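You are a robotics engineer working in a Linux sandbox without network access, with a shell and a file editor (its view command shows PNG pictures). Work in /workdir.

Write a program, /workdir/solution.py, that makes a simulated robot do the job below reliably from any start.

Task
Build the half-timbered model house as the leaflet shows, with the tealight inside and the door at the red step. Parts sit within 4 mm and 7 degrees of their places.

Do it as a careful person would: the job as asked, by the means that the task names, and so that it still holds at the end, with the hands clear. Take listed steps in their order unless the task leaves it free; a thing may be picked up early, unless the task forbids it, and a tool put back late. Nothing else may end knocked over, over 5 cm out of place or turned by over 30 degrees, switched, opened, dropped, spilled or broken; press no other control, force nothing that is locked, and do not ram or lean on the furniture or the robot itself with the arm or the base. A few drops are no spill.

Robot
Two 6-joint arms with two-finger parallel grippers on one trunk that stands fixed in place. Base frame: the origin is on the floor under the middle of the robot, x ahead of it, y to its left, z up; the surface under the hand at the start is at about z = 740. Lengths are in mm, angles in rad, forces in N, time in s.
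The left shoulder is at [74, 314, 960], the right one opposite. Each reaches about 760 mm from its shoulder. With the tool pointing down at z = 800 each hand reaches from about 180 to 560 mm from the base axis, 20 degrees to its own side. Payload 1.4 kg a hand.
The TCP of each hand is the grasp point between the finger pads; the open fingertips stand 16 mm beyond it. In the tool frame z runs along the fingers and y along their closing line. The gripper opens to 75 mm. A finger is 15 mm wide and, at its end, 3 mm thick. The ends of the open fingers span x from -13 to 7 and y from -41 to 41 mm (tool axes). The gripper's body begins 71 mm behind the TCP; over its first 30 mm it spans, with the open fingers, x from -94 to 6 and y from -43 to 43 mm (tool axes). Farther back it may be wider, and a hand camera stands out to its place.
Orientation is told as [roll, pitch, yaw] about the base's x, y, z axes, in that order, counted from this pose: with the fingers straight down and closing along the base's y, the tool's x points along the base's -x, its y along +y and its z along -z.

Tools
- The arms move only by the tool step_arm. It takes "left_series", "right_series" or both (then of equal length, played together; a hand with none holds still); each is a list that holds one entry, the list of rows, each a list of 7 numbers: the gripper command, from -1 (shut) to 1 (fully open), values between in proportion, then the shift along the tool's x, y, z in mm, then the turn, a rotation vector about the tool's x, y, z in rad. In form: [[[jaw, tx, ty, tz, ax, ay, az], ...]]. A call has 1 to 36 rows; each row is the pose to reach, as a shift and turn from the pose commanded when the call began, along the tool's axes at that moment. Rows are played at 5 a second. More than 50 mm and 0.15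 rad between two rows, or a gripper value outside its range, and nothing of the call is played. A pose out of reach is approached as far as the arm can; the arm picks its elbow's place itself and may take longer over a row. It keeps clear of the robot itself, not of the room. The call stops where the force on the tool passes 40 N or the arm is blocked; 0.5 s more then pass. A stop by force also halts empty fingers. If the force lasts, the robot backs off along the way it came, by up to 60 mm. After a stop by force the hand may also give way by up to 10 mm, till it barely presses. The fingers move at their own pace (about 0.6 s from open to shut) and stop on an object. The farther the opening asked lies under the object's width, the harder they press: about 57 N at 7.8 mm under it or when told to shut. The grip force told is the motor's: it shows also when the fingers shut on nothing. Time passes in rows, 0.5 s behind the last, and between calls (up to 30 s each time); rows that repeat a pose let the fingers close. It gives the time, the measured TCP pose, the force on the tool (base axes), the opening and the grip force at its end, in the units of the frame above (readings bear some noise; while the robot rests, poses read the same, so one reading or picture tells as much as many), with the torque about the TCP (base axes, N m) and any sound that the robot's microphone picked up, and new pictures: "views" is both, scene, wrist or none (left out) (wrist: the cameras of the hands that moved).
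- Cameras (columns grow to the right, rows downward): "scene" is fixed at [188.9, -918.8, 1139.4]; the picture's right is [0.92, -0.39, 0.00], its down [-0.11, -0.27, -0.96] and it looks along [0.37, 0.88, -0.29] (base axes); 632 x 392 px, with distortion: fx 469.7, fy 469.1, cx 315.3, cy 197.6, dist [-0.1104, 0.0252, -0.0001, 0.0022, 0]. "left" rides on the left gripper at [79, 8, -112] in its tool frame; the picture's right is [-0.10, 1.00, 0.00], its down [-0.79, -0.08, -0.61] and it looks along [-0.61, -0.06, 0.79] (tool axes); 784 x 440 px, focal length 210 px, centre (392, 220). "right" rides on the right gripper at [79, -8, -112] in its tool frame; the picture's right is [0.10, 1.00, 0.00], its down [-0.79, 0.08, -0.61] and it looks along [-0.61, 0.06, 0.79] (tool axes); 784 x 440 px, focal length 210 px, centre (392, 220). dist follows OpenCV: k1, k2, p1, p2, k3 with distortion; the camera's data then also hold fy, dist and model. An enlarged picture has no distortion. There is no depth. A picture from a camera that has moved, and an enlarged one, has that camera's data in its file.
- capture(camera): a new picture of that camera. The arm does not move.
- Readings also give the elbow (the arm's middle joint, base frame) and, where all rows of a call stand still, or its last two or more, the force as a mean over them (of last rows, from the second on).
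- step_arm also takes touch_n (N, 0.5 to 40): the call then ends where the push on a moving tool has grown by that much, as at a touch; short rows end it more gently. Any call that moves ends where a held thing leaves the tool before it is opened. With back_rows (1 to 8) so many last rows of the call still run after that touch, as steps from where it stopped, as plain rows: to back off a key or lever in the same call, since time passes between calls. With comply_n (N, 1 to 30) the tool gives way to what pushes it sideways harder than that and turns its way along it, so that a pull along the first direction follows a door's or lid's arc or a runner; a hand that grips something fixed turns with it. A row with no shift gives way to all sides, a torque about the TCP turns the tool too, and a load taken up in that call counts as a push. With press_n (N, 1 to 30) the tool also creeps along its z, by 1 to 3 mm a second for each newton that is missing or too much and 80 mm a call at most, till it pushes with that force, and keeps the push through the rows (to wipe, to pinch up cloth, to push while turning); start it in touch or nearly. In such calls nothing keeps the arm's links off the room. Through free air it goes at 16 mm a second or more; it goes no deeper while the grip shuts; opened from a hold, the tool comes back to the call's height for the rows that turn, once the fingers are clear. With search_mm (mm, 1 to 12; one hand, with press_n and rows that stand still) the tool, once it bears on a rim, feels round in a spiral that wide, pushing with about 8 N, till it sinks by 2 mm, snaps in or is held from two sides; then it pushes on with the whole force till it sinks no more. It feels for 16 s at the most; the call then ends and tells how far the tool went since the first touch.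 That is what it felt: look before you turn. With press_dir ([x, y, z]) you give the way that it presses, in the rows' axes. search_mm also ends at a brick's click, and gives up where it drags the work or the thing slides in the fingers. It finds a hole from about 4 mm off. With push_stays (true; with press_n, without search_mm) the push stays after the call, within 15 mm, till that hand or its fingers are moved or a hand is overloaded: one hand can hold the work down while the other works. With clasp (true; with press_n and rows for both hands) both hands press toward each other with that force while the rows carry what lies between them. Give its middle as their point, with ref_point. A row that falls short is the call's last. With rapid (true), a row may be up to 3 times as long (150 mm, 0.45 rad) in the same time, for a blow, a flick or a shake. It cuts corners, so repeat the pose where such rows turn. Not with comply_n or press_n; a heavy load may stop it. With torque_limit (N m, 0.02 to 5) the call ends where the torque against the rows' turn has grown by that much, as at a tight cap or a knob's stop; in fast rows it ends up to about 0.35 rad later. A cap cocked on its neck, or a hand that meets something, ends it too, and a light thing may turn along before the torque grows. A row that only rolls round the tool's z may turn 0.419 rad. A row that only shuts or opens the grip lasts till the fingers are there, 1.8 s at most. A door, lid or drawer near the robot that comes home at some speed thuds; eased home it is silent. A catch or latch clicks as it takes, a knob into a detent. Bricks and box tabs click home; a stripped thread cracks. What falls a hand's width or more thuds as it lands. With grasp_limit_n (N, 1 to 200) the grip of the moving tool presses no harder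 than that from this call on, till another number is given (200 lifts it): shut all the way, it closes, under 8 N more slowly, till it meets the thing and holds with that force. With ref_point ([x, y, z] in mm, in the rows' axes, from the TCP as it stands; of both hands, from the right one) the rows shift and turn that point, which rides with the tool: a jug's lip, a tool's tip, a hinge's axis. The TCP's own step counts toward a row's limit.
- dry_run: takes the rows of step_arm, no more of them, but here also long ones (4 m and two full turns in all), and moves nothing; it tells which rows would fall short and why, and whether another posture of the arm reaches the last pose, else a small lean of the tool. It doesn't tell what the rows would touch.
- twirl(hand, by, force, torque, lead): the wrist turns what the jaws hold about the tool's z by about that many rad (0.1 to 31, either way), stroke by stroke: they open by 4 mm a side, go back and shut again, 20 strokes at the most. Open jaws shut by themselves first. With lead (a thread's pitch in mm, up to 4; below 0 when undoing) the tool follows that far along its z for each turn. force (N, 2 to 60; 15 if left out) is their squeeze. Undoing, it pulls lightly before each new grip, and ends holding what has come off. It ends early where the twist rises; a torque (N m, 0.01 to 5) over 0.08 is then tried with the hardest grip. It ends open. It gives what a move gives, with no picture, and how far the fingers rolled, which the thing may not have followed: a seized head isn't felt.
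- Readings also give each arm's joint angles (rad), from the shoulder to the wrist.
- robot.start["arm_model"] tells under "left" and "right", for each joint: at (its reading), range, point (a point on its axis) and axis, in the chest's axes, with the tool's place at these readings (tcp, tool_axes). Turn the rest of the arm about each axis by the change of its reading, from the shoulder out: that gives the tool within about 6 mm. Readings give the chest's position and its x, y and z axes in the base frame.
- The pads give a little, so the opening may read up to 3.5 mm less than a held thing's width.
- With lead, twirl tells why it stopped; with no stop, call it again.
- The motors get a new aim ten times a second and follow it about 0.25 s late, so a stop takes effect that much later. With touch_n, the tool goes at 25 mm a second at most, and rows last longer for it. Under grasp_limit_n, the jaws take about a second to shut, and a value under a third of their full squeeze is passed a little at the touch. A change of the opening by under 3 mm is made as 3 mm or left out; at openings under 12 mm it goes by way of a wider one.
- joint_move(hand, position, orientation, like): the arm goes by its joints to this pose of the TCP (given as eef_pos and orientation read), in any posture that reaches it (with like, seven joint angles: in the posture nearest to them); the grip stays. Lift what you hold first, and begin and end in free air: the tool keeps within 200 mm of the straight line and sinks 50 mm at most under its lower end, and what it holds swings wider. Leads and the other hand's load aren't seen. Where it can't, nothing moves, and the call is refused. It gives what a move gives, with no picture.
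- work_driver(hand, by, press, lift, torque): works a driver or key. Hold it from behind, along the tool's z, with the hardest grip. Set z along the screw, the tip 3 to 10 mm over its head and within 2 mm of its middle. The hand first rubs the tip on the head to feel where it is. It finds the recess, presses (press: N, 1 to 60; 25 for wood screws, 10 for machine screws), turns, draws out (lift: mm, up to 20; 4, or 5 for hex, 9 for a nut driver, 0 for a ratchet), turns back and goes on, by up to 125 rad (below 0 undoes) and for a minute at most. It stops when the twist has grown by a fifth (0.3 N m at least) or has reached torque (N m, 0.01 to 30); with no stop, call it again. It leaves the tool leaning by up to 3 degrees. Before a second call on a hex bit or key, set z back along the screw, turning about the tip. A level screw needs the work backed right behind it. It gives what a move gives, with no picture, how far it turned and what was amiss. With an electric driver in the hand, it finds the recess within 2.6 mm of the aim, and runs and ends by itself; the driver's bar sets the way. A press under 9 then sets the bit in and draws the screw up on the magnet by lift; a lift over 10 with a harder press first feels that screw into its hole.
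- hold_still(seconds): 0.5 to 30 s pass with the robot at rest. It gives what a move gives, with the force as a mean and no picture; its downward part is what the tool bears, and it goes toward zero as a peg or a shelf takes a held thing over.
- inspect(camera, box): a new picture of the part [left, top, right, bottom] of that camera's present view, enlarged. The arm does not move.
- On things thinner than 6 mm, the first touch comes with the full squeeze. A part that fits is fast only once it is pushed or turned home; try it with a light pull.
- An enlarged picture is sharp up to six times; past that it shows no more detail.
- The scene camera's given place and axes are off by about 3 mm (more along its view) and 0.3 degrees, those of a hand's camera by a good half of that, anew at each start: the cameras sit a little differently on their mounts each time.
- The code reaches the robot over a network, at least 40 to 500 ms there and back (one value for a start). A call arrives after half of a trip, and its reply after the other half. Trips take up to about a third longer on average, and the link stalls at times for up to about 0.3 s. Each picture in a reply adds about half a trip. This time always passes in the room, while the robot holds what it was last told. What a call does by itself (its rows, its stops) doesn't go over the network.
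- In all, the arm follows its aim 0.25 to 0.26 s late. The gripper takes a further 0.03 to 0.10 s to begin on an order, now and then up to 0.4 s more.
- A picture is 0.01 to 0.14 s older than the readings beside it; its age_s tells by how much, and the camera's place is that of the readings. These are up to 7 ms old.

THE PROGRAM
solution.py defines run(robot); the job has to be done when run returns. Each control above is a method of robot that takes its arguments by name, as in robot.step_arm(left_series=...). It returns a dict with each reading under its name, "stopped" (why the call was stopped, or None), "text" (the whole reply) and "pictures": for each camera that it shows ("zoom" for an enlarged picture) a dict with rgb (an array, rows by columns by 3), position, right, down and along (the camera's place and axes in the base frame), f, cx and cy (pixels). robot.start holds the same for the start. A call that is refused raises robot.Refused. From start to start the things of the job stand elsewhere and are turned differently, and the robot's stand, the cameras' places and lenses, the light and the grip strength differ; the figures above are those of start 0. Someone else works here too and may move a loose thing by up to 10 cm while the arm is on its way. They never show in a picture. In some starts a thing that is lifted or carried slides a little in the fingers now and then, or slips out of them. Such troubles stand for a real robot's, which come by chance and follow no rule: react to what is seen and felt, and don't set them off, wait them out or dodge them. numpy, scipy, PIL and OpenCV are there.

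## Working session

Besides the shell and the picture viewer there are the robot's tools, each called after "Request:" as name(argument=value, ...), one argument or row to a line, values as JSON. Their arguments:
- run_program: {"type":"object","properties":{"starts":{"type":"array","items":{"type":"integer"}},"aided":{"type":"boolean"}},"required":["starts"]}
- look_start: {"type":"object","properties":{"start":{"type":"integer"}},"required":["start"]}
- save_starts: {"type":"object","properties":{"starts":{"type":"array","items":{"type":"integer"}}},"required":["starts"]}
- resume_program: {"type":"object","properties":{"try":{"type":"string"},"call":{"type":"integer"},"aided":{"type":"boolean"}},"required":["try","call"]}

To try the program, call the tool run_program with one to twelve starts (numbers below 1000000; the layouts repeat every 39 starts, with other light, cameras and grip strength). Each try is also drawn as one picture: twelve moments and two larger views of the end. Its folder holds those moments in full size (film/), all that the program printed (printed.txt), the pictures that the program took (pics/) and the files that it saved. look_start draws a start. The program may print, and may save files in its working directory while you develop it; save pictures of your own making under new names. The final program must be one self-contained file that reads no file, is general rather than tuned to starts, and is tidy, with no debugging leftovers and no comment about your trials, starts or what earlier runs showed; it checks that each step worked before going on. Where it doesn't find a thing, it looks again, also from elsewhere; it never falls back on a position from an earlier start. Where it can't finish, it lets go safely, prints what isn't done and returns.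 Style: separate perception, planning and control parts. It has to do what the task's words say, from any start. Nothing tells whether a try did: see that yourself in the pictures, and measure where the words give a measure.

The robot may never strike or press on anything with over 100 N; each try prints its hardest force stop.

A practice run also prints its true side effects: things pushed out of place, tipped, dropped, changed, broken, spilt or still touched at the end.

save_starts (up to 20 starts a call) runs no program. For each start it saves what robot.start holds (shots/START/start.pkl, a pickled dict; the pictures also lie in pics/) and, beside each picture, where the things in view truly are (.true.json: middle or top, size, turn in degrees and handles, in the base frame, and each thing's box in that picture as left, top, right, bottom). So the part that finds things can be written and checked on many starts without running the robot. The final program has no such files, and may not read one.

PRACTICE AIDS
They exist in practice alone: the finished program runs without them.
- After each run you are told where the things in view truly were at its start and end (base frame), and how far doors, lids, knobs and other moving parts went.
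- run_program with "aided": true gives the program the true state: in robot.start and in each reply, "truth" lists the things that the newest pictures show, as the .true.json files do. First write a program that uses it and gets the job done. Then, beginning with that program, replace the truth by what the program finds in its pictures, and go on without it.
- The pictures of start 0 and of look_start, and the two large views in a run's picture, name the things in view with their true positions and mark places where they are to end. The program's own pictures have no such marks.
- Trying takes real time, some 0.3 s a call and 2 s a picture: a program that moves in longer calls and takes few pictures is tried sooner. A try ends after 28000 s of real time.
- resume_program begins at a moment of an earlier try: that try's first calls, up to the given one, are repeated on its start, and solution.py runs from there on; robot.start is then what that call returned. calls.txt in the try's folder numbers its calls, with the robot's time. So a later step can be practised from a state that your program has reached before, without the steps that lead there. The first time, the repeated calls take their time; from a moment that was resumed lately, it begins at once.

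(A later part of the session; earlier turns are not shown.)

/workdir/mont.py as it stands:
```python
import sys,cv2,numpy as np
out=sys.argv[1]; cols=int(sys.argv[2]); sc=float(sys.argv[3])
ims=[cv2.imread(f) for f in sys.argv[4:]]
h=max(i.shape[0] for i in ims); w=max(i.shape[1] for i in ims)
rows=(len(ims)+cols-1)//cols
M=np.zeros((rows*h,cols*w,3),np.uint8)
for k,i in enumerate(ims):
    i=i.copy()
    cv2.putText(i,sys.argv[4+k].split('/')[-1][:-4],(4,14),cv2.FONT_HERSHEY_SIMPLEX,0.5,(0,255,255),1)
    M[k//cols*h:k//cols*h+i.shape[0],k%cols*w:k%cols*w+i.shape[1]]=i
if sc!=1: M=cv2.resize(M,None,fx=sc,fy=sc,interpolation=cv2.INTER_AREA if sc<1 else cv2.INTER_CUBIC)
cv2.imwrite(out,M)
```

View /workdir/v/m.png

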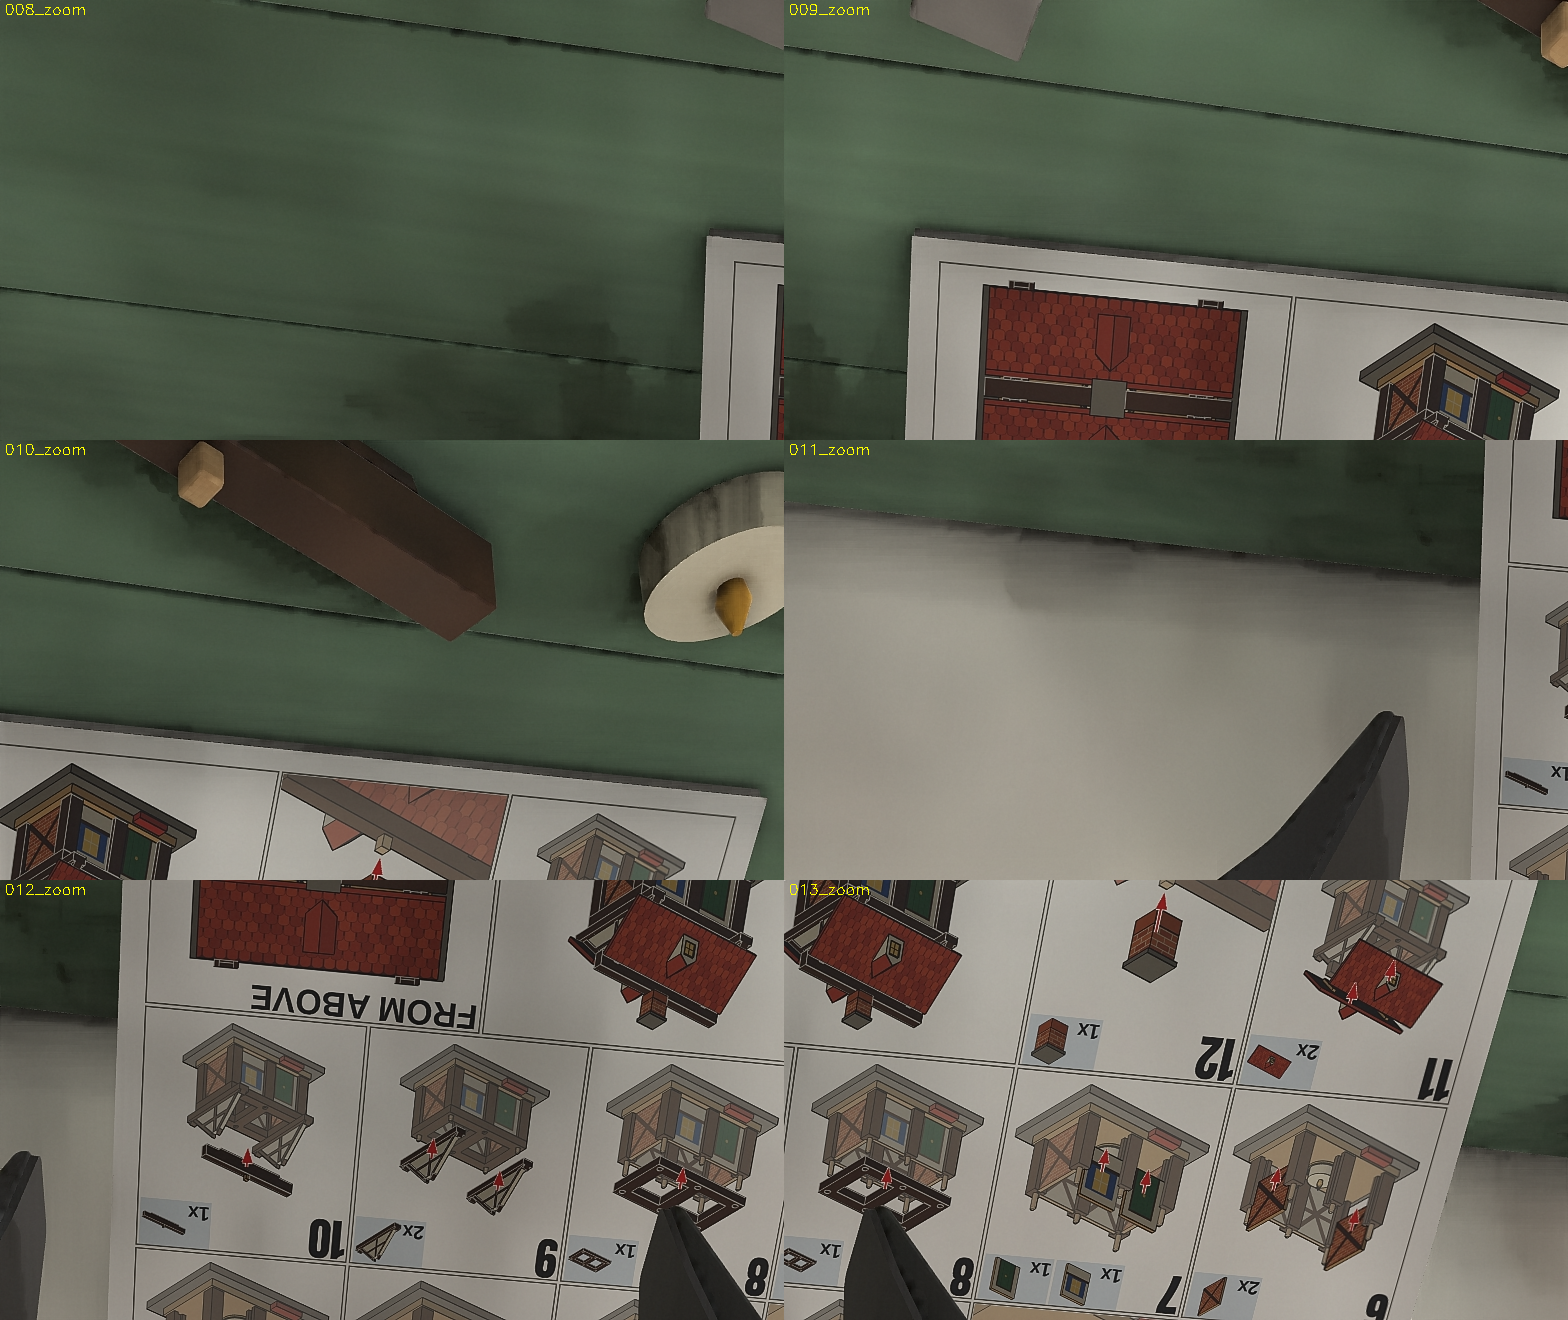

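```bash
cd /workdir; python3 -c "
import pickle
L=pickle.load(open('runs/005_start0/log.pkl','rb'))
for l in L:
    if l[0]=='pic': print([(t['name'],t['centre'],t['size'],t['yaw']) for t in l[-1]][-4:], len(l[-1]))
    else: print(len(l[4].get('truth',[])))
"
cat > /tmp/top.py <<'E'
import pickle,cv2,numpy as np,sys
def proj(c,P):
    d=P-c['position']; x=d@c['right']; y=d@c['down']; z=d@c['along']
    u=x/z; v=y/z
    if 'dist' in c:
        k1,k2,p1,p2,k3=c['dist']; r2=np.minimum(u*u+v*v,2); g=1+k1*r2+k2*r2*r2+k3*r2**3
        u,v=u*g+2*p1*u*v+p2*(r2+2*u*u), v*g+p1*(r2+2*v*v)+2*p2*u*v
    return c['f']*u+c['cx'], c.get('fy',c['f'])*v+c['cy']
ims=[]
for s in map(int,sys.argv[1:]):
    st=pickle.load(open(f'shots/{s}/start.pkl','rb'))
    c=st['pictures']['scene']
    X,Y=np.meshgrid(np.arange(950,150,-3.),np.arange(750,-750,-3.),indexing='ij')
    u,v=proj(c,np.stack([X,Y,X*0+750],-1))
    im=cv2.remap(c['rgb'][...,::-1],u.astype('f4'),v.astype('f4'),cv2.INTER_CUBIC)
    for sy in (300,-300):
        for r in (490,700):
            cv2.circle(im,(int((750-sy)/3),int((950-60)/3)),int(r/3),(0,255,255),1)
    cv2.putText(im,str(s),(4,14),0,0.5,(0,255,255),1)
    ims.append(im)
while len(ims)%3: ims.append(ims[0]*0)
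cv2.imwrite('v/m.png',np.vstack([np.hstack(ims[i:i+3]) for i in range(0,len(ims),3)]))
E
python3 /tmp/top.py 0 2 3 4 6 7 10 12 13 14 15 16 17 18 20
```

```text
16
16
[('brick panel', [513.0, 351.0, 783.0], [77.0, 6.0, 77.0], -100.0), ('brick panel', [495.0, 245.0, 783.0], [77.0, 6.0, 77.0], -100.0), ('timber frame', [444.0, -175.0, 747.0], [170.0, 110.0, 15.0], -105.0), ('house gable', [415.0, -346.0, 777.0], [20.0, 160.0, 74.0], 125.0)] 16
16
[('brick panel', [513.0, 351.0, 783.0], [77.0, 6.0, 77.0], -100.0), ('brick panel', [495.0, 245.0, 783.0], [77.0, 6.0, 77.0], -100.0), ('timber frame', [444.0, -175.0, 747.0], [170.0, 110.0, 15.0], -105.0), ('house gable', [415.0, -346.0, 777.0], [20.0, 160.0, 74.0], 125.0)] 16
[('brick panel', [513.0, 351.0, 783.0], [77.0, 6.0, 77.0], -100.0), ('brick panel', [495.0, 245.0, 783.0], [77.0, 6.0, 77.0], -100.0), ('timber frame', [444.0, -175.0, 747.0], [170.0, 110.0, 15.0], -105.0), ('house gable', [415.0, -346.0, 777.0], [20.0, 160.0, 74.0], 125.0)] 16
```

View /workdir/v/m.png

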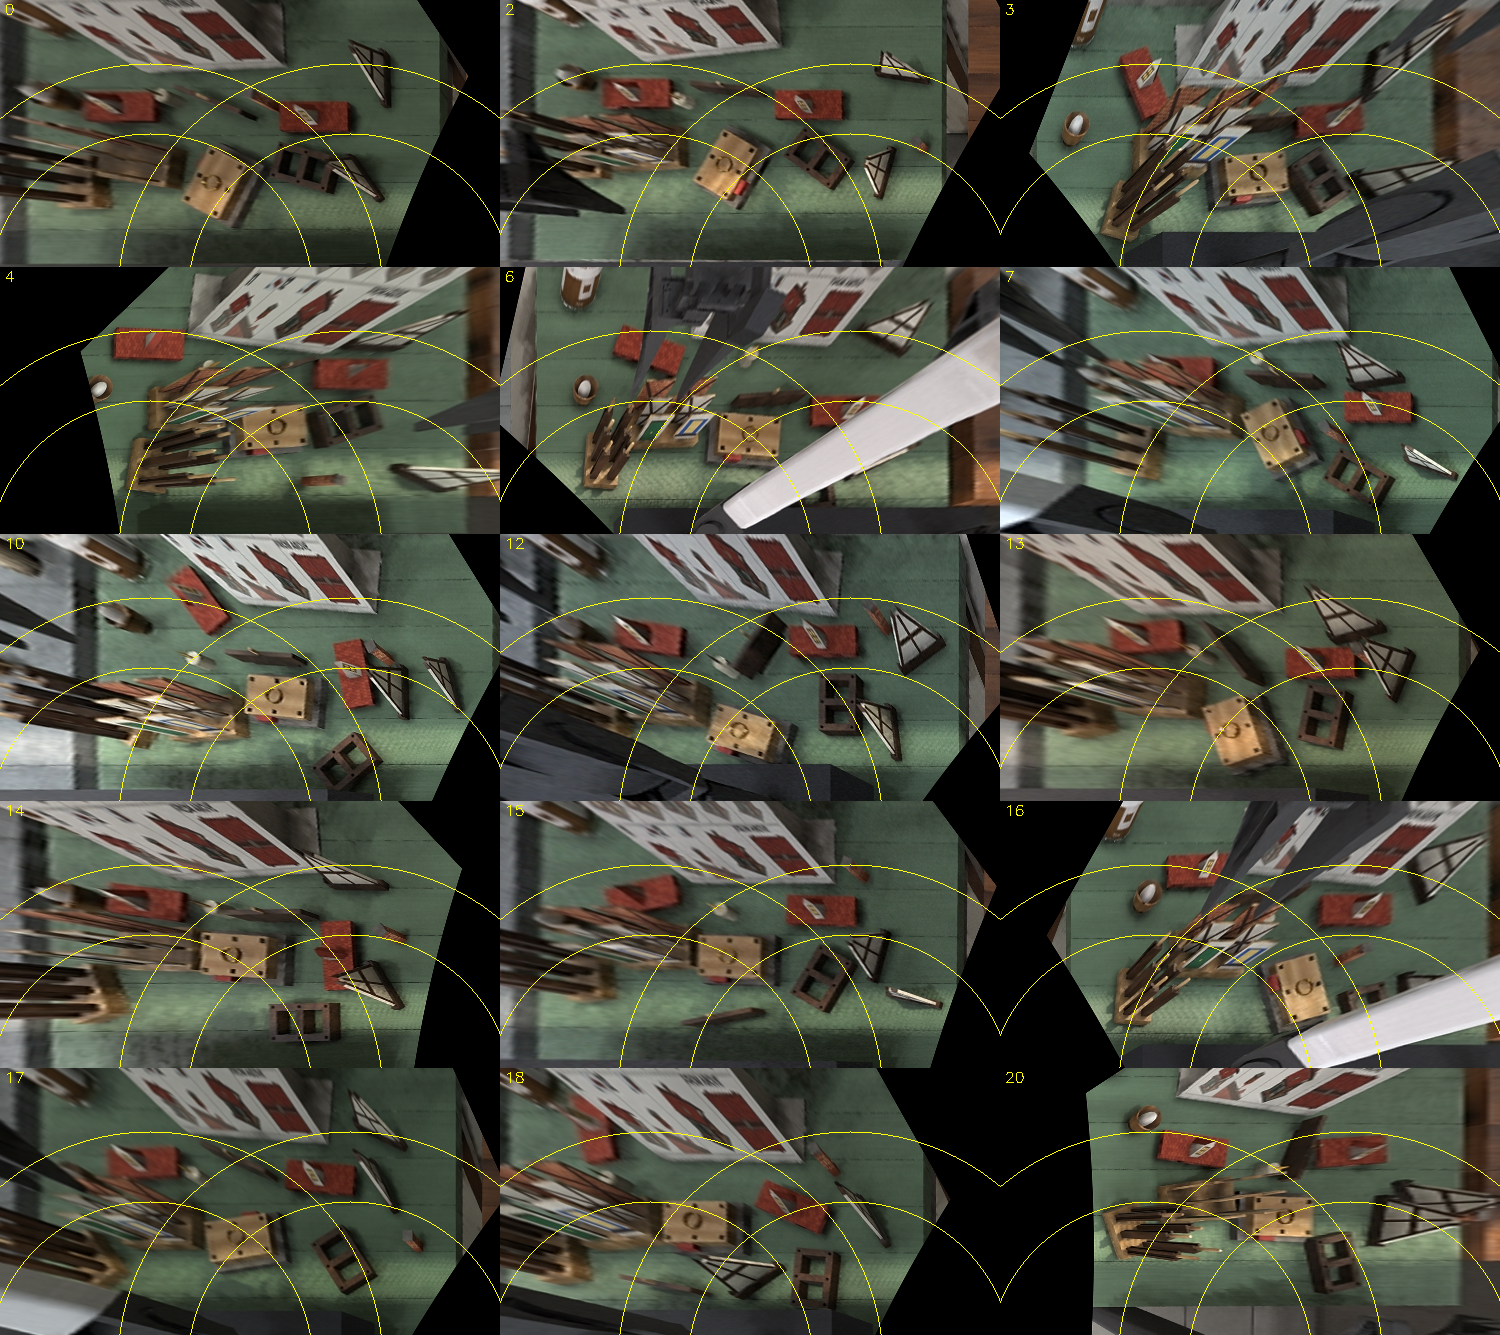

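```bash
cd /workdir
cat > dev/kin0.py <<'E'
import numpy as np,pickle
from scipy.optimize import least_squares
from scipy.spatial.transform import Rotation as Rot
def Rx(a): c,s=np.cos(a),np.sin(a); return np.array([[1,0,0],[0,c,-s],[0,s,c]])
def Ry(a): c,s=np.cos(a),np.sin(a); return np.array([[c,0,s],[0,1,0],[-s,0,c]])
def Rz(a): c,s=np.cos(a),np.sin(a); return np.array([[c,-s,0],[s,c,0],[0,0,1]])
def fk(q,sg,P):
    off,L1,L2,e,L3,L4,tx,ty,o5,o6,o7=P
    R=Rz(sg*q[0]); p=np.array([60,-300.*sg,0])+R@[off,0,0]
    R=R@Ry(q[1]); p=p+R@[0,0,L1]
    R=R@Ry(q[3]); p=p+R@[-e,0,L2]
    R=R@Ry(q[4]+o5); p=p+R@[0,0,L3]
    R=R@Rx(sg*(q[5]-np.pi/2)+o6)@Rz(sg*q[6]+o7)
    return p+R@[tx,ty,L4],R
D=[]
for s in range(40):
    st=pickle.load(open(f'shots/{s}/start.pkl','rb'))
    for side,sg in(('left',-1),('right',1)):
        m=st['arm_model'][side]; D.append((m['at'],sg,np.array(m['tcp']),np.array(m['tool_axes']).T))
def res(P):
    o=[]
    for q,sg,p,R in D:
        a,B=fk(q,sg,P); o+=list(a-p)+list(300*(B-R).ravel())
    return np.array(o)
r=least_squares(res,[20,264,245,60,74,166,44.5,0,0,0,0]); print(r.x.round(4),np.abs(r.fun).max(), r.fun.std())
L=pickle.load(open('runs/005_start0/log.pkl','rb'))+pickle.load(open('runs/006_start0/log.pkl','rb'))
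for l in L:
    if l[0]=='step':
        a,B=fk(l[4]['right_joint angles'],1,r.x); print((a+[0,0,960]-l[4]['right_eef_pos']).round(2))
E
python3 dev/kin0.py
```

```text
[ 1.990190e+01  2.640321e+02  2.450610e+02  6.002390e+01  7.319740e+01
  1.671424e+02  4.397510e+01  5.800000e-03 -0.000000e+00  0.000000e+00
  0.000000e+00] 0.06975267820283193 0.023788197689775917
[-0.09  0.37  0.26]
[ 0.2  -0.62 -0.89]
[0.17 0.41 0.41]
[ 0.15 -0.35  0.43]
[ 0.59 -0.58  0.28]
```

```bash
cd /workdir; cat > dev/base1.py <<'E'
import numpy as np, pickle, time
from scipy.spatial.transform import Rotation as Rot
R0=np.diag([-1.,1.,-1.])
def rpy2R(o): return Rot.from_euler('xyz',o).as_matrix()@R0
def R2rpy(R): return Rot.from_matrix(R@R0).as_euler('xyz')
def Rx(a): c,s=np.cos(a),np.sin(a); return np.array([[1,0,0],[0,c,-s],[0,s,c]])
def Ry(a): c,s=np.cos(a),np.sin(a); return np.array([[c,0,s],[0,1,0],[-s,0,c]])
def Rz(a): c,s=np.cos(a),np.sin(a); return np.array([[c,-s,0],[s,c,0],[0,0,1]])
OFF,L1,L2,EL,L3,L4,TX,O5=20.,264.,245.,60.,73.5,166.8,44.0,0.0058
LO=np.array([-2.58,-1.535,0.035,-1.535,0.035,-2.059]); HI=np.array([3.019,2.059,3.054,1.535,3.106,2.059])
def fk(q,sg):
    R=Rz(sg*q[0]); p=np.array([60,-300.*sg,960])+R@[OFF,0,0]
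    R=R@Ry(q[1]); p=p+R@[0,0,L1]
    R=R@Ry(q[2]); p=p+R@[-EL,0,L2]
    R=R@Ry(q[3]+O5); p=p+R@[0,0,L3]
    R=R@Rx(sg*(q[4]-np.pi/2))@Rz(sg*q[5])
    return p+R@[TX,0,L4],R
def ik(p,R,sg):
    c=p-R@[TX,0,L4]-[60,-300.*sg,960]
    a=np.arctan2(c[1],c[0]); M=Rz(-a)@R
    pit=np.arctan2(M[0,2],M[2,2])%(2*np.pi); N=Ry(-pit)@M
    q5=np.arctan2(-N[1,2],N[2,2]); q6=np.arctan2(-N[0,1],N[0,0])
    r=np.hypot(c[0],c[1])-OFF-L3*np.sin(pit); z=c[2]-L3*np.cos(pit)
    F=np.hypot(L2,EL); d=np.hypot(r,z); ce=(d*d-L1*L1-F*F)/(2*L1*F)
    if abs(ce)>0.995: return None
    e=np.arccos(ce); q2=np.arctan2(r,z)-np.arctan2(F*np.sin(e),L1+F*np.cos(e)); q3=e+np.arctan2(EL,L2)
    q=np.array([sg*a,q2,q3,pit-q2-q3-O5,sg*q5+np.pi/2,sg*q6])
    return q if (q>LO+.03).all() and (q<HI-.03).all() else None
CAM={1:(np.array([79,-8,-112.]),np.array([[.10,1,0],[-.79,.08,-.61],[-.61,.06,.79]]).T),-1:(np.array([79,8,-112.]),np.array([[-.10,1,0],[-.79,-.08,-.61],[-.61,-.06,.79]]).T)}
LOG=[]
def project(pic,P):
    d=np.asarray(P,float)-pic['position']
    z=d@pic['along']; return np.stack([pic['f']*(d@pic['right'])/z+pic['cx'],pic['f']*(d@pic['down'])/z+pic['cy']],-1)
class Arm:
    def __init__(s,robot,side):
        s.robot=robot; s.side=side; s.sg=1 if side=='right' else -1; s.jaw=1.0; s.upd(robot.start); s.cp,s.cR=s.p,s.R
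    def upd(s,r):
        s.p=np.array(r[s.side+'_eef_pos']); s.R=rpy2R(r[s.side+'_orientation']); s.r=r
        s.f=np.array(r[s.side+'_force']); s.q=np.delete(np.array(r[s.side+'_joint angles']),2); s.w=r[s.side+'_width']
    def log(s,r,tag=''):
        LOG.append(dict(kind='move',side=s.side,tag=tag,cp=s.cp,cR=s.cR,p=s.p,R=s.R,q=s.q,f=s.f,w=s.w,t=r['time_s'],stopped=r['stopped'],text=r['text']))
    def jmove(s,p,R):
        r=s.robot.joint_move(hand=s.side,position=[float(x) for x in p],orientation=[float(x) for x in R2rpy(R)]); s.upd(r); s.cp,s.cR=np.array(p,float),R; s.log(r,'j')
    def poses(s,poses,tag='',**k):
        for i in range(0,len(poses),36):
            ch=poses[i:i+36]
            rows=[[float(s.jaw),*map(float,s.cR.T@(p-s.cp)),*map(float,Rot.from_matrix(s.cR.T@R).as_rotvec())] for p,R in ch]
            r=s.robot.step_arm(**{s.side+'_series':[rows]},**k); s.upd(r); s.cp,s.cR=ch[-1]; s.log(r,tag)
            if r['stopped'] or 'reach' in r['text']: print('!!',r['stopped'],[l for l in r['text'].split('\n') if 'reach' in l]); break
        return r
    def line(s,p,R=None,step=30,ang=0.12,hold=1,**k):
        R=s.cR if R is None else R; p=np.array(p,float)
        a=Rot.from_matrix(s.cR.T@R).as_rotvec()
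        n=int(max(1,np.ceil(np.linalg.norm(p-s.cp)/step),np.ceil(np.linalg.norm(a)/ang)))
        ps=[(s.cp+(p-s.cp)*i/n,s.cR@Rot.from_rotvec(a*i/n).as_matrix()) for i in range(1,n+1)]
        return s.poses(ps+[ps[-1]]*hold,**k)
    def goq(s,q,hold=1,**k):
        q0=ik(s.cp,s.cR,s.sg); q0=s.q if q0 is None else q0
        for n in range(1,200):
            ps=[fk(q0+(q-q0)*i/n,s.sg) for i in range(n+1)]
            if all(np.linalg.norm(a[0]-b[0])<35 and Rot.from_matrix(a[1].T@b[1]).magnitude()<.12 for a,b in zip(ps,ps[1:])): break
        return s.poses(ps[1:]+[ps[-1]]*hold,**k)
    def campic(s):
        c,C=CAM[s.sg]; A=s.R@C
        return dict(position=s.p+s.R@c,right=A[:,0],down=A[:,1],along=A[:,2],f=210.1,cx=392,cy=220)
    def snap(s,box=None,tag=''):
        if box is None:
            r=s.robot.capture(camera=s.side); pic=r['pictures'][s.side]
        else:
            r=s.robot.inspect(camera=s.side,box=[int(b) for b in box]); pic=r['pictures']['zoom']
        LOG.append(dict(kind='pic',side=s.side,tag=tag,box=box,pic=pic,p=s.p,R=s.R,q=s.q,w=s.w,truth=r.get('truth')))
        return pic
    def zoom(s,T,rad,tag=''):
        c=s.campic(); T=np.array(T,float); u=project(c,T); h=max(37,210*rad/((T-c['position'])@c['along']))
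        return s.snap([max(0,u[0]-h),max(0,u[1]-h),min(784,u[0]+h),min(440,u[1]+h)],tag)
def view(sg,T,az,el,dist,zmin=900,seed=0):
    rng=np.random.default_rng(seed); T=np.array(T,float); best=None
    want=np.array([np.cos(np.radians(az))*np.cos(np.radians(el)),np.sin(np.radians(az))*np.cos(np.radians(el)),np.sin(np.radians(el))])
    c,C=CAM[sg]
    def cost(q):
        p,R=fk(q,sg); cp=p+R@c; d=(T-cp)@(R@C)
        if d[2]<20: return 1e3-d[2]
        u=d[:2]/d[2]*210
        low=min((p+R@x)[2] for x in ([0,41,16],[0,-41,16],[-94,43,-71],[-94,-43,-71],[100,0,-112]))
        return np.linalg.norm(cp-(T+want*dist))/20+max(0,abs(u[0])-120)/20+max(0,abs(u[1]+110)-25)/10+max(0,zmin-low)/2+max(0,p[0]-690)/2+max(0,200-p[0])/2+max(0,-sg*-p[1]*-1-1000)+max(0,sg*p[1]-150)/2
    lo=np.array([-1,-.3,.5,-1.2,.9,-1.9]); hi=np.array([1.3,1.6,2.4,1.45,2.2,1.9])
    Q=lo+(hi-lo)*rng.random((1500,6)); q=min(Q,key=cost); cq=cost(q)
    for i in range(2500):
        x=np.clip(q+rng.normal(size=6)*.25*(1-i/2600)**2,lo,hi); cx=cost(x)
        if cx<cq: q,cq=x,cx
    return q
def savelog():
    pickle.dump(LOG,open('log.pkl','wb'))
E
cat > /tmp/g.py <<'E'
exec(open('dev/base1.py').read())
plan=[]
def add(side,name,T,rad,views):
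    sg=1 if side=='right' else -1
    for az,el,d in views:
        q=view(sg,T,az,el,d); p,R=fk(q,sg); v=p+R@CAM[sg][0]-T
        print(name,(az,el,d),'->',round(np.degrees(np.arctan2(v[1],v[0]))),round(np.degrees(np.arcsin(v[2]/np.linalg.norm(v)))),round(np.linalg.norm(v)),p.round(),np.allclose(ik(p,R,sg),q))
        plan.append((side,name,T,rad,q.round(3).tolist()))
add('right','plinth',[392,59,760],135,[(200,85,260),(240,50,280),(150,50,280),(300,55,280)])
add('right','frame',[444,-175,750],110,[(200,85,260),(240,45,280),(130,50,280)])
add('right','gable',[415,-346,777],100,[(200,88,260),(125,45,280),(215,50,280),(305,45,280)])
add('right','roof',[602,-195,755],120,[(180,85,260),(180,40,300),(100,45,280),(260,45,280)])
add('right','chimney',[630,-85,760],45,[(180,80,260),(200,45,260)])
add('right','ridge',[640,75,755],120,[(220,75,260),(150,40,300),(270,40,300)])
add('left','posts',[400,480,800],120,[(180,88,260),(180,45,300),(90,50,300),(270,50,300)])
add('left','post1',[350,478,830],55,[(180,88,200),(200,55,220)])
add('left','panels',[460,305,780],130,[(180,88,260),(170,45,300),(100,50,300),(260,50,300)])
add('left','tealight',[650,225,756],45,[(180,70,260),(160,40,280)])
open('/tmp/plan.txt','w').write('PLAN='+repr(plan)+'\n')
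E
python3 /tmp/g.py; cat dev/base1.py /tmp/plan.txt > solution.py; cat >> solution.py <<'E'
def run(robot):
    A={s:Arm(robot,s) for s in ('left','right')}
    for a in A.values(): a.jmove(a.p+[0,0,5],rpy2R([0,0,0]))
    last=None
    for side,name,T,rad,q in PLAN:
        a=A[side]
        if side=='left' and last=='right': A['right'].goq(np.array([0,.2,1.5,1.3,1.57,0]))
        last=side
        p,R=a.cp,a.cR
        a.goq(np.array(q)); a.zoom(T,rad,name)
    a=A['right']
    a.goq(ik(np.array([400,-200,900.]),rpy2R([0,-0.3,0]),1))
    for ax in range(3):
        for d in [1]*12+[-1]*14+[1]*2:
            e=np.zeros(3); e[ax]=d; a.line(a.cp+e,hold=0,tag='h%d'%ax)
    savelog()
E
```

```text
plinth (200, 85, 260) -> -164 86 279 [314.  66. 917.] True
plinth (240, 50, 280) -> -120 50 280 [349.  26. 936.] True
plinth (150, 50, 280) -> 150 50 280 [341.  79. 919.] True
plinth (300, 55, 280) -> -60 55 280 [442.  33. 918.] True
frame (200, 85, 260) -> -158 84 284 [ 506. -178.  929.] True
frame (240, 45, 280) -> -120 45 283 [ 422. -239.  919.] True
frame (130, 50, 280) -> 130 51 284 [ 409. -138.  922.] True
gable (200, 88, 260) -> -160 88 260 [ 445. -404.  917.] True
gable (125, 45, 280) -> 125 45 280 [ 408. -261.  935.] True
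gable (215, 50, 280) -> -145 50 280 [ 306. -338.  920.] True
gable (305, 45, 280) -> -55 45 280 [ 526. -383.  919.] True
roof (180, 85, 260) -> 162 86 283 [ 637. -259.  932.] True
roof (180, 40, 300) -> -180 40 300 [ 508. -185.  933.] True
roof (100, 45, 280) -> 101 49 298 [ 626. -117.  934.] True
roof (260, 45, 280) -> -100 45 280 [ 609. -261.  932.] True
chimney (180, 80, 260) -> 176 80 280 [ 647. -147.  933.] True
chimney (200, 45, 260) -> -160 43 269 [ 579. -158.  919.] True
ridge (220, 75, 260) -> -135 72 297 [574. 107. 940.] True
ridge (150, 40, 300) -> 162 39 321 [526.  93. 943.] True
ridge (270, 40, 300) -> -90 40 300 [638. -19. 928.] True
posts (180, 88, 260) -> -180 88 260 [350. 530. 939.] True
posts (180, 45, 300) -> 180 45 300 [314. 460. 962.] True
posts (90, 50, 300) -> 90 50 300 [462. 563. 974.] True
posts (270, 50, 300) -> -90 53 319 [370. 304. 922.] True
post1 (180, 88, 200) -> 178 88 203 [411. 503. 918.] True
post1 (200, 55, 220) -> -160 55 220 [307. 523. 937.] True
panels (180, 88, 260) -> -180 88 260 [493. 358. 920.] True
panels (170, 45, 300) -> 170 45 300 [362. 277. 945.] True
panels (100, 50, 300) -> 100 50 300 [453. 375. 949.] True
panels (260, 50, 300) -> -100 50 300 [497. 215. 948.] True
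tealight (180, 70, 260) -> 180 73 304 [531. 203. 915.] True
tealight (160, 40, 280) -> 160 40 281 [579. 258. 929.] True
```

Request:
run_program(
  starts=[0],
  aided=true,
)

```text
start 0: the program ran to its end; ended at 256 s after 152 calls; force stops 0; side effects: none; picture: runs/007_start0/film.png
truly, at the start (base frame, mm): house plinth middle [392.0, 59.0, 754.0], turned 152.0 degrees; electric tealight middle [650.0, 225.0, 756.0], turned -153.0 degrees; corner post middle [348.0, 504.0, 803.0], turned 2.0 degrees; corner post middle [400.0, 505.0, 803.0], turned -88.0 degrees; corner post middle [452.0, 507.0, 803.0], turned 2.0 degrees; corner post middle [350.0, 452.0, 803.0], turned -88.0 degrees; wall post middle [402.0, 453.0, 797.0], turned 2.0 degrees; wall post middle [454.0, 455.0, 797.0], turned -88.0 degrees; door panel middle [422.0, 366.0, 783.0], turned -100.0 degrees; window panel middle [404.0, 260.0, 783.0], turned -100.0 degrees; plaster panel middle [468.0, 359.0, 783.0], turned -100.0 degrees; plaster panel middle [450.0, 252.0, 783.0], turned -100.0 degrees; brick panel middle [513.0, 351.0, 783.0], turned -100.0 degrees; brick panel middle [495.0, 245.0, 783.0], turned -100.0 degrees; timber frame middle [444.0, -175.0, 747.0], turned -105.0 degrees; house gable middle [415.0, -346.0, 777.0], turned 125.0 degrees
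truly, at the end (base frame, mm): house plinth middle [392.0, 59.0, 754.0], turned 152.0 degrees; electric tealight middle [650.0, 225.0, 756.0], turned -153.0 degrees; corner post middle [348.0, 504.0, 803.0], turned 2.0 degrees; corner post middle [400.0, 505.0, 803.0], turned -88.0 degrees; corner post middle [452.0, 507.0, 803.0], turned 2.0 degrees; corner post middle [350.0, 452.0, 803.0], turned -88.0 degrees; wall post middle [402.0, 453.0, 797.0], turned 2.0 degrees; wall post middle [454.0, 455.0, 797.0], turned -88.0 degrees; door panel middle [422.0, 366.0, 783.0], turned -100.0 degrees; window panel middle [404.0, 260.0, 783.0], turned -100.0 degrees; plaster panel middle [468.0, 359.0, 783.0], turned -100.0 degrees; plaster panel middle [450.0, 252.0, 783.0], turned -100.0 degrees; brick panel middle [513.0, 351.0, 783.0], turned -100.0 degrees; brick panel middle [495.0, 245.0, 783.0], turned -100.0 degrees; timber frame middle [444.0, -175.0, 747.0], turned -105.0 degrees; house gable middle [415.0, -346.0, 777.0], turned 125.0 degrees
```

```bash
cd /workdir; d=$(ls -d runs/* | tail -1); echo $d; cat $d/printed.txt | cut -c1-200; python3 -c "
import pickle,numpy as np,cv2
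exec(open('dev/base1.py').read())
L=pickle.load(open('$d/log.pkl','rb'))
np.set_printoptions(suppress=True,linewidth=200)
k=0
for l in L:
    if l['kind']=='pic':
        cv2.imwrite('v/p%02d_%s.png'%(k,l['tag']),l['pic']['rgb'][...,::-1]); k+=1; continue
    if l['tag'].startswith('h') and l['tag']!='h0': continue
    sg=1 if l['side']=='right' else -1
    qc=ik(l['cp'],l['cR'],sg)
    print(l['side'][0],l['tag'],l['cp'].round(),(l['p']-l['cp']).round(1),None if qc is None else ((l['q']-qc)*1000).round(),l['f'],l['t'])
"
```

```text
runs/007_start0
l j [ 220.  513. 1006.] [-1.  -1.2 -0.4] [ 3. -4.  8.  4.  3.  4.] [-1.2 -2.5 -2.8] 0.9
r j [267. -48. 967.] [-1.1 -1.  -1.3] [-1. -2.  8.  4. -2. -1.] [-1.6 -2.3 -1.3] 1.9
r  [314.  66. 917.] [-1.6 -5.3  1.8] [ -5. -19.  21.   7.  -9.   7.] [-1.3 -3.8 -1.3] 7.8
r  [349.  26. 936.] [-1.6  2.3 -3. ] [ 4. 11. -8. 14. -8. -7.] [ 1.4 -0.2 -1.5] 11.9
r  [341.  80. 919.] [-0.6 -0.2  2.3] [ -4. -16.  16.  -7.  -9. -10.] [-1.1 -2.5 -1.3] 17.4
r  [442.  33. 918.] [-3.3 -0.8  4.3] [  5. -18.  13.   9.   8.   7.] [-3.9 -3.2 -0.4] 23.7
r  [ 506. -178.  929.] [-0.8  3.8 -1.5] [ 6.  1.  3.  2. -9. -7.] [1.3 1.6 1.5] 27.8
r  [ 422. -239.  919.] [ 0.4  0.4 -1.5] [  6.  11. -12.  20.  11.   6.] [1.9 1.2 0.5] 31.3
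r  [ 409. -138.  922.] [-1.3  0.4  1. ] [-2. -9.  9.  2. -8. -1.] [-2.7 -2.  -0.2] 37.0
r  [ 445. -404.  917.] [-1.1 -1.3  3. ] [-1. -4. -5. 14.  9.  6.] [-4.   1.6 -0.8] 40.3
r  [ 408. -261.  935.] [ 0.8  0.9 -1.3] [ -6.  13. -13.  15. -15.  -6.] [ 1.6  0.2 -0.3] 43.5
r  [ 306. -338.  920.] [ 4.2 -1.3  0.3] [  9.  14. -13.  -0.  13.  12.] [ 2.1 -0.2  0.4] 48.8
r  [ 526. -383.  919.] [-0.4  1.1  2.7] [ 5. -8.  4.  4.  6.  8.] [-0.1  0.2  0.2] 51.9
r  [ 637. -259.  932.] [-3.3 -1.9  5.1] [ -7. -11.   0.  20. -11. -11.] [-2.2  1.1 -0.8] 59.0
r  [ 508. -185.  933.] [ 1.1 -3.2 -3.2] [-4.  9. -9. 19.  7.  8.] [2.9 1.  0.2] 62.9
r  [ 626. -117.  934.] [-0.1 -1.1  3.4] [ -6. -20.  25. -14. -15. -16.] [-3.3 -1.7 -0.2] 66.7
r  [ 609. -261.  932.] [ 1.6  0.4 -8.1] [  5.  22. -17.  18.   9.   8.] [ 2.8 -0.2  0.3] 73.8
r  [ 647. -147.  932.] [ 0.8 -1.9  6.4] [ -6. -16.  13.  -6. -11. -10.] [-2.6 -0.5  0. ] 80.5
r  [ 579. -158.  919.] [ 0.6 -0.2 -7.5] [ -5.  21. -13.  16. -10.   9.] [3.1 1.7 0.4] 85.0
r  [574. 107. 940.] [-0.3 -5.3  2.8] [ -3. -16.  14.  12.   9.   7.] [-2.1 -2.2 -0.7] 90.7
r  [526.  94. 944.] [ 1.7  0.2 -9.6] [ -5.  18. -11.  19. -10.  -6.] [ 2.5  2.3 -0.6] 98.6
r  [638. -19. 929.] [-0.6  0.8  5.1] [  5. -17.  12.  -2.  11.   5.] [-1.7 -0.7 -0.3] 105.5
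r  [ 372. -300. 1003.] [ 3.   2.5 -2.4] [ 5.  9. -3. -3. -8. -7.] [ 0.8  0.9 -0.2] 110.4
l  [350. 530. 939.] [-2.4 -2.2  1.6] [  3. -10.   7.  11.   7. -13.] [-1.7 -1.5  0.8] 115.2
l  [314. 460. 962.] [-1.7  1.9  0.5] [-3.  6. -9. 16. 13. 12.] [0.4 1.4 0.4] 121.1
l  [462. 563. 974.] [-0.2 -1.   3.3] [ 6. -8. -2.  7. 10. 10.] [-1.  -1.6 -0.4] 124.4
l  [370. 304. 921.] [ 0.3  0.4 -1.1] [ -6.  10. -11.  15.  -9.   6.] [ 1.9 -1.1 -0.1] 128.7
l  [412. 503. 918.] [ 0.2 -0.3  3.2] [  4. -13.   7.   2.   4.  -8.] [ 0.6 -0.5 -0.5] 135.4
l  [307. 523. 936.] [ 0.1  0.4 -1.5] [  4.   9.  -8.  14.   7. -11.] [1.5 1.4 0.8] 138.9
l  [493. 358. 921.] [-0.6 -2.4  2.4] [  3. -17.  19.  -7.  -9.  -5.] [-3.7 -1.8 -0.3] 142.2
l  [362. 277. 945.] [ 0.5  3.1 -1. ] [-7.  7. -5. 10.  8. 10.] [3.  0.3 0.7] 146.5
l  [453. 375. 950.] [-1.5 -0.6  0.6] [ 8. -8.  4.  6. 14.  9.] [-2.3 -0.9 -1.2] 150.1
l  [497. 215. 948.] [-1.3  1.2  1.1] [ -8. -10.  10.   1. -13. -13.] [-3.9  1.4 -1.9] 156.4
l  [531. 203. 915.] [0.3 2.9 6.1] [ -4. -15.   6.   3.   6.  14.] [-1.1  1.3 -0.3] 163.5
l  [579. 258. 930.] [-0.9 -1.4 -6.1] [ 5. 13. -3. 12.  2. -8.] [ 2.1 -0.9 -0.1] 168.6
r  [ 400. -200.  900.] [1.5 1.8 5. ] [ -1.  -5. -14.  16. -10.  -4.] [ 1.6 -0.6  1.2] 171.1
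r h0 [ 401. -200.  900.] [0.6 1.5 4.9] [ -1.  -7. -10.  15. -10.  -5.] [ 0.  -0.5 -0.3] 172.1
r h0 [ 402. -200.  900.] [-0.1  1.9  4. ] [ 1. -8. -7. 14. -9. -2.] [-1.  -0.6 -0.8] 173.1
r h0 [ 403. -200.  900.] [-1.   1.4  3.1] [ 1. -9. -2. 13. -9. -1.] [-0.4 -0.6  0.7] 174.1
r h0 [ 404. -200.  900.] [-1.9  0.8  2.9] [ -1. -10.   2.  12.  -9.  -2.] [-1.1 -0.6  0.9] 175.1
r h0 [ 405. -200.  900.] [-2.9  0.6  2.4] [  0. -12.   7.  11.  -9.  -2.] [-1.8 -1.3  0.1] 176.1
r h0 [ 406. -200.  900.] [-4.   0.1  0.5] [ -1. -10.   9.  10.  -9.  -1.] [-2.  -0.9 -0.8] 177.2
r h0 [ 407. -200.  900.] [-4.1  0.7 -0.2] [ 2. -7.  9. 10. -8. -0.] [-2.7 -0.2 -0.9] 178.2
r h0 [ 408. -200.  900.] [-3.4  0.7  0. ] [ 1. -6.  7.  9. -8.  1.] [-0.9 -0.2 -0.5] 179.2
r h0 [ 409. -200.  900.] [-3.4  1.3  0. ] [ 1. -8.  9.  8. -8.  1.] [-2.1  0.  -0.2] 180.2
r h0 [ 410. -200.  900.] [-2.8  1.6  0.3] [ 2. -6.  8.  9. -8.  2.] [-2.1  0.3 -0.3] 181.2
r h0 [ 411. -200.  900.] [-1.7  2.4  1. ] [ 3. -4.  4.  8. -7.  3.] [-1.5 -0.3 -1.3] 182.2
r h0 [ 412. -200.  900.] [-1.   2.   1.4] [ 2. -7.  1.  7. -7.  4.] [-3.2 -0.5  0.2] 183.2
r h0 [ 411. -200.  900.] [-0.   2.1  1.5] [ 1. -3. -1.  8. -7.  3.] [-1.2 -0.7 -0.3] 184.2
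r h0 [ 410. -200.  900.] [1.  2.  1.6] [ 0.  0. -6.  9. -8.  2.] [-0.8 -0.5  0.7] 185.2
r h0 [ 409. -200.  900.] [1.9 2.  1.6] [ -1.   4. -10.  10.  -8.   1.] [1.6 1.8 0.2] 186.2
r h0 [ 408. -200.  900.] [2.3 2.2 1.2] [  1.   6. -14.   9.  -8.   1.] [ 1.6 -1.  -0.2] 187.2
r h0 [ 407. -200.  900.] [ 1.7  1.4 -0.2] [ -2.   9. -12.  10.  -8.  -0.] [1.8 0.  0.4] 188.3
r h0 [ 406. -200.  900.] [-0.1  1.1 -2.5] [-1. 13. -7. 10. -9. -1.] [2.  0.1 0.7] 189.3
r h0 [ 405. -200.  900.] [ 0.3  0.6 -2.4] [-2. 12. -7. 11. -9. -2.] [ 2.3 -0.5  0.9] 190.3
r h0 [ 404. -200.  900.] [ 0.5  0.8 -3. ] [ -3.  16. -11.  12.  -9.  -2.] [1.5 1.  0.4] 191.3
r h0 [ 403. -200.  900.] [ 0.9  0.7 -2.8] [ -3.  16. -11.  13.  -9.  -3.] [1.6 0.1 0.6] 192.3
r h0 [ 402. -200.  900.] [ 0.5  0.7 -2.2] [ -2.  15. -11.  14.  -9.  -4.] [1.8 0.5 0.2] 193.3
r h0 [ 401. -200.  900.] [ 0.6  0.8 -2.8] [ -1.  16. -11.  13. -10.  -5.] [ 3.3  1.3 -0.4] 194.3
r h0 [ 400. -200.  900.] [ 1.   0.5 -2.4] [ -4.  18. -14.  14. -10.  -6.] [1.3 0.  0.6] 195.3
r h0 [ 399. -200.  900.] [ 0.3  0.3 -2.3] [ -5.  16. -12.  15. -10.  -6.] [ 2.5  0.6 -0.3] 196.3
r h0 [ 398. -200.  900.] [-0.4 -0.4 -2.8] [ -6.  15.  -7.  13. -10.  -7.] [1.9 0.2 0. ] 197.3
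r h0 [ 399. -200.  900.] [-1.3 -0.4 -2.8] [ -5.  11.  -3.  12. -10.  -6.] [0.6 0.1 0. ] 198.4
r h0 [ 400. -200.  900.] [-2.3 -0.4 -2.7] [ -4.   8.   2.  11. -10.  -6.] [ 0.  -0.4 -0.6] 199.4
```

```bash
cd /workdir; cat > /tmp/cr.py <<'E'
import glob,cv2
for f in sorted(glob.glob('v/p[0-9]*.png')):
    im=cv2.imread(f); h,w=im.shape[:2]
    cv2.imwrite(f.replace('v/p','v/c'),im[:,w//2-260:w//2+260])
E
python3 /tmp/cr.py; python3 mont.py v/m.png 3 1 v/c0[0-9]*.png v/c10*.png v/c11*.png; python3 mont.py v/m2.png 3 1 v/c1[2-9]*.png v/c2[0-3]*.png;  python3 mont.py v/m3.png 3 1 v/c2[4-9]*.png v/c3*.png
```

```text
(no output)
```

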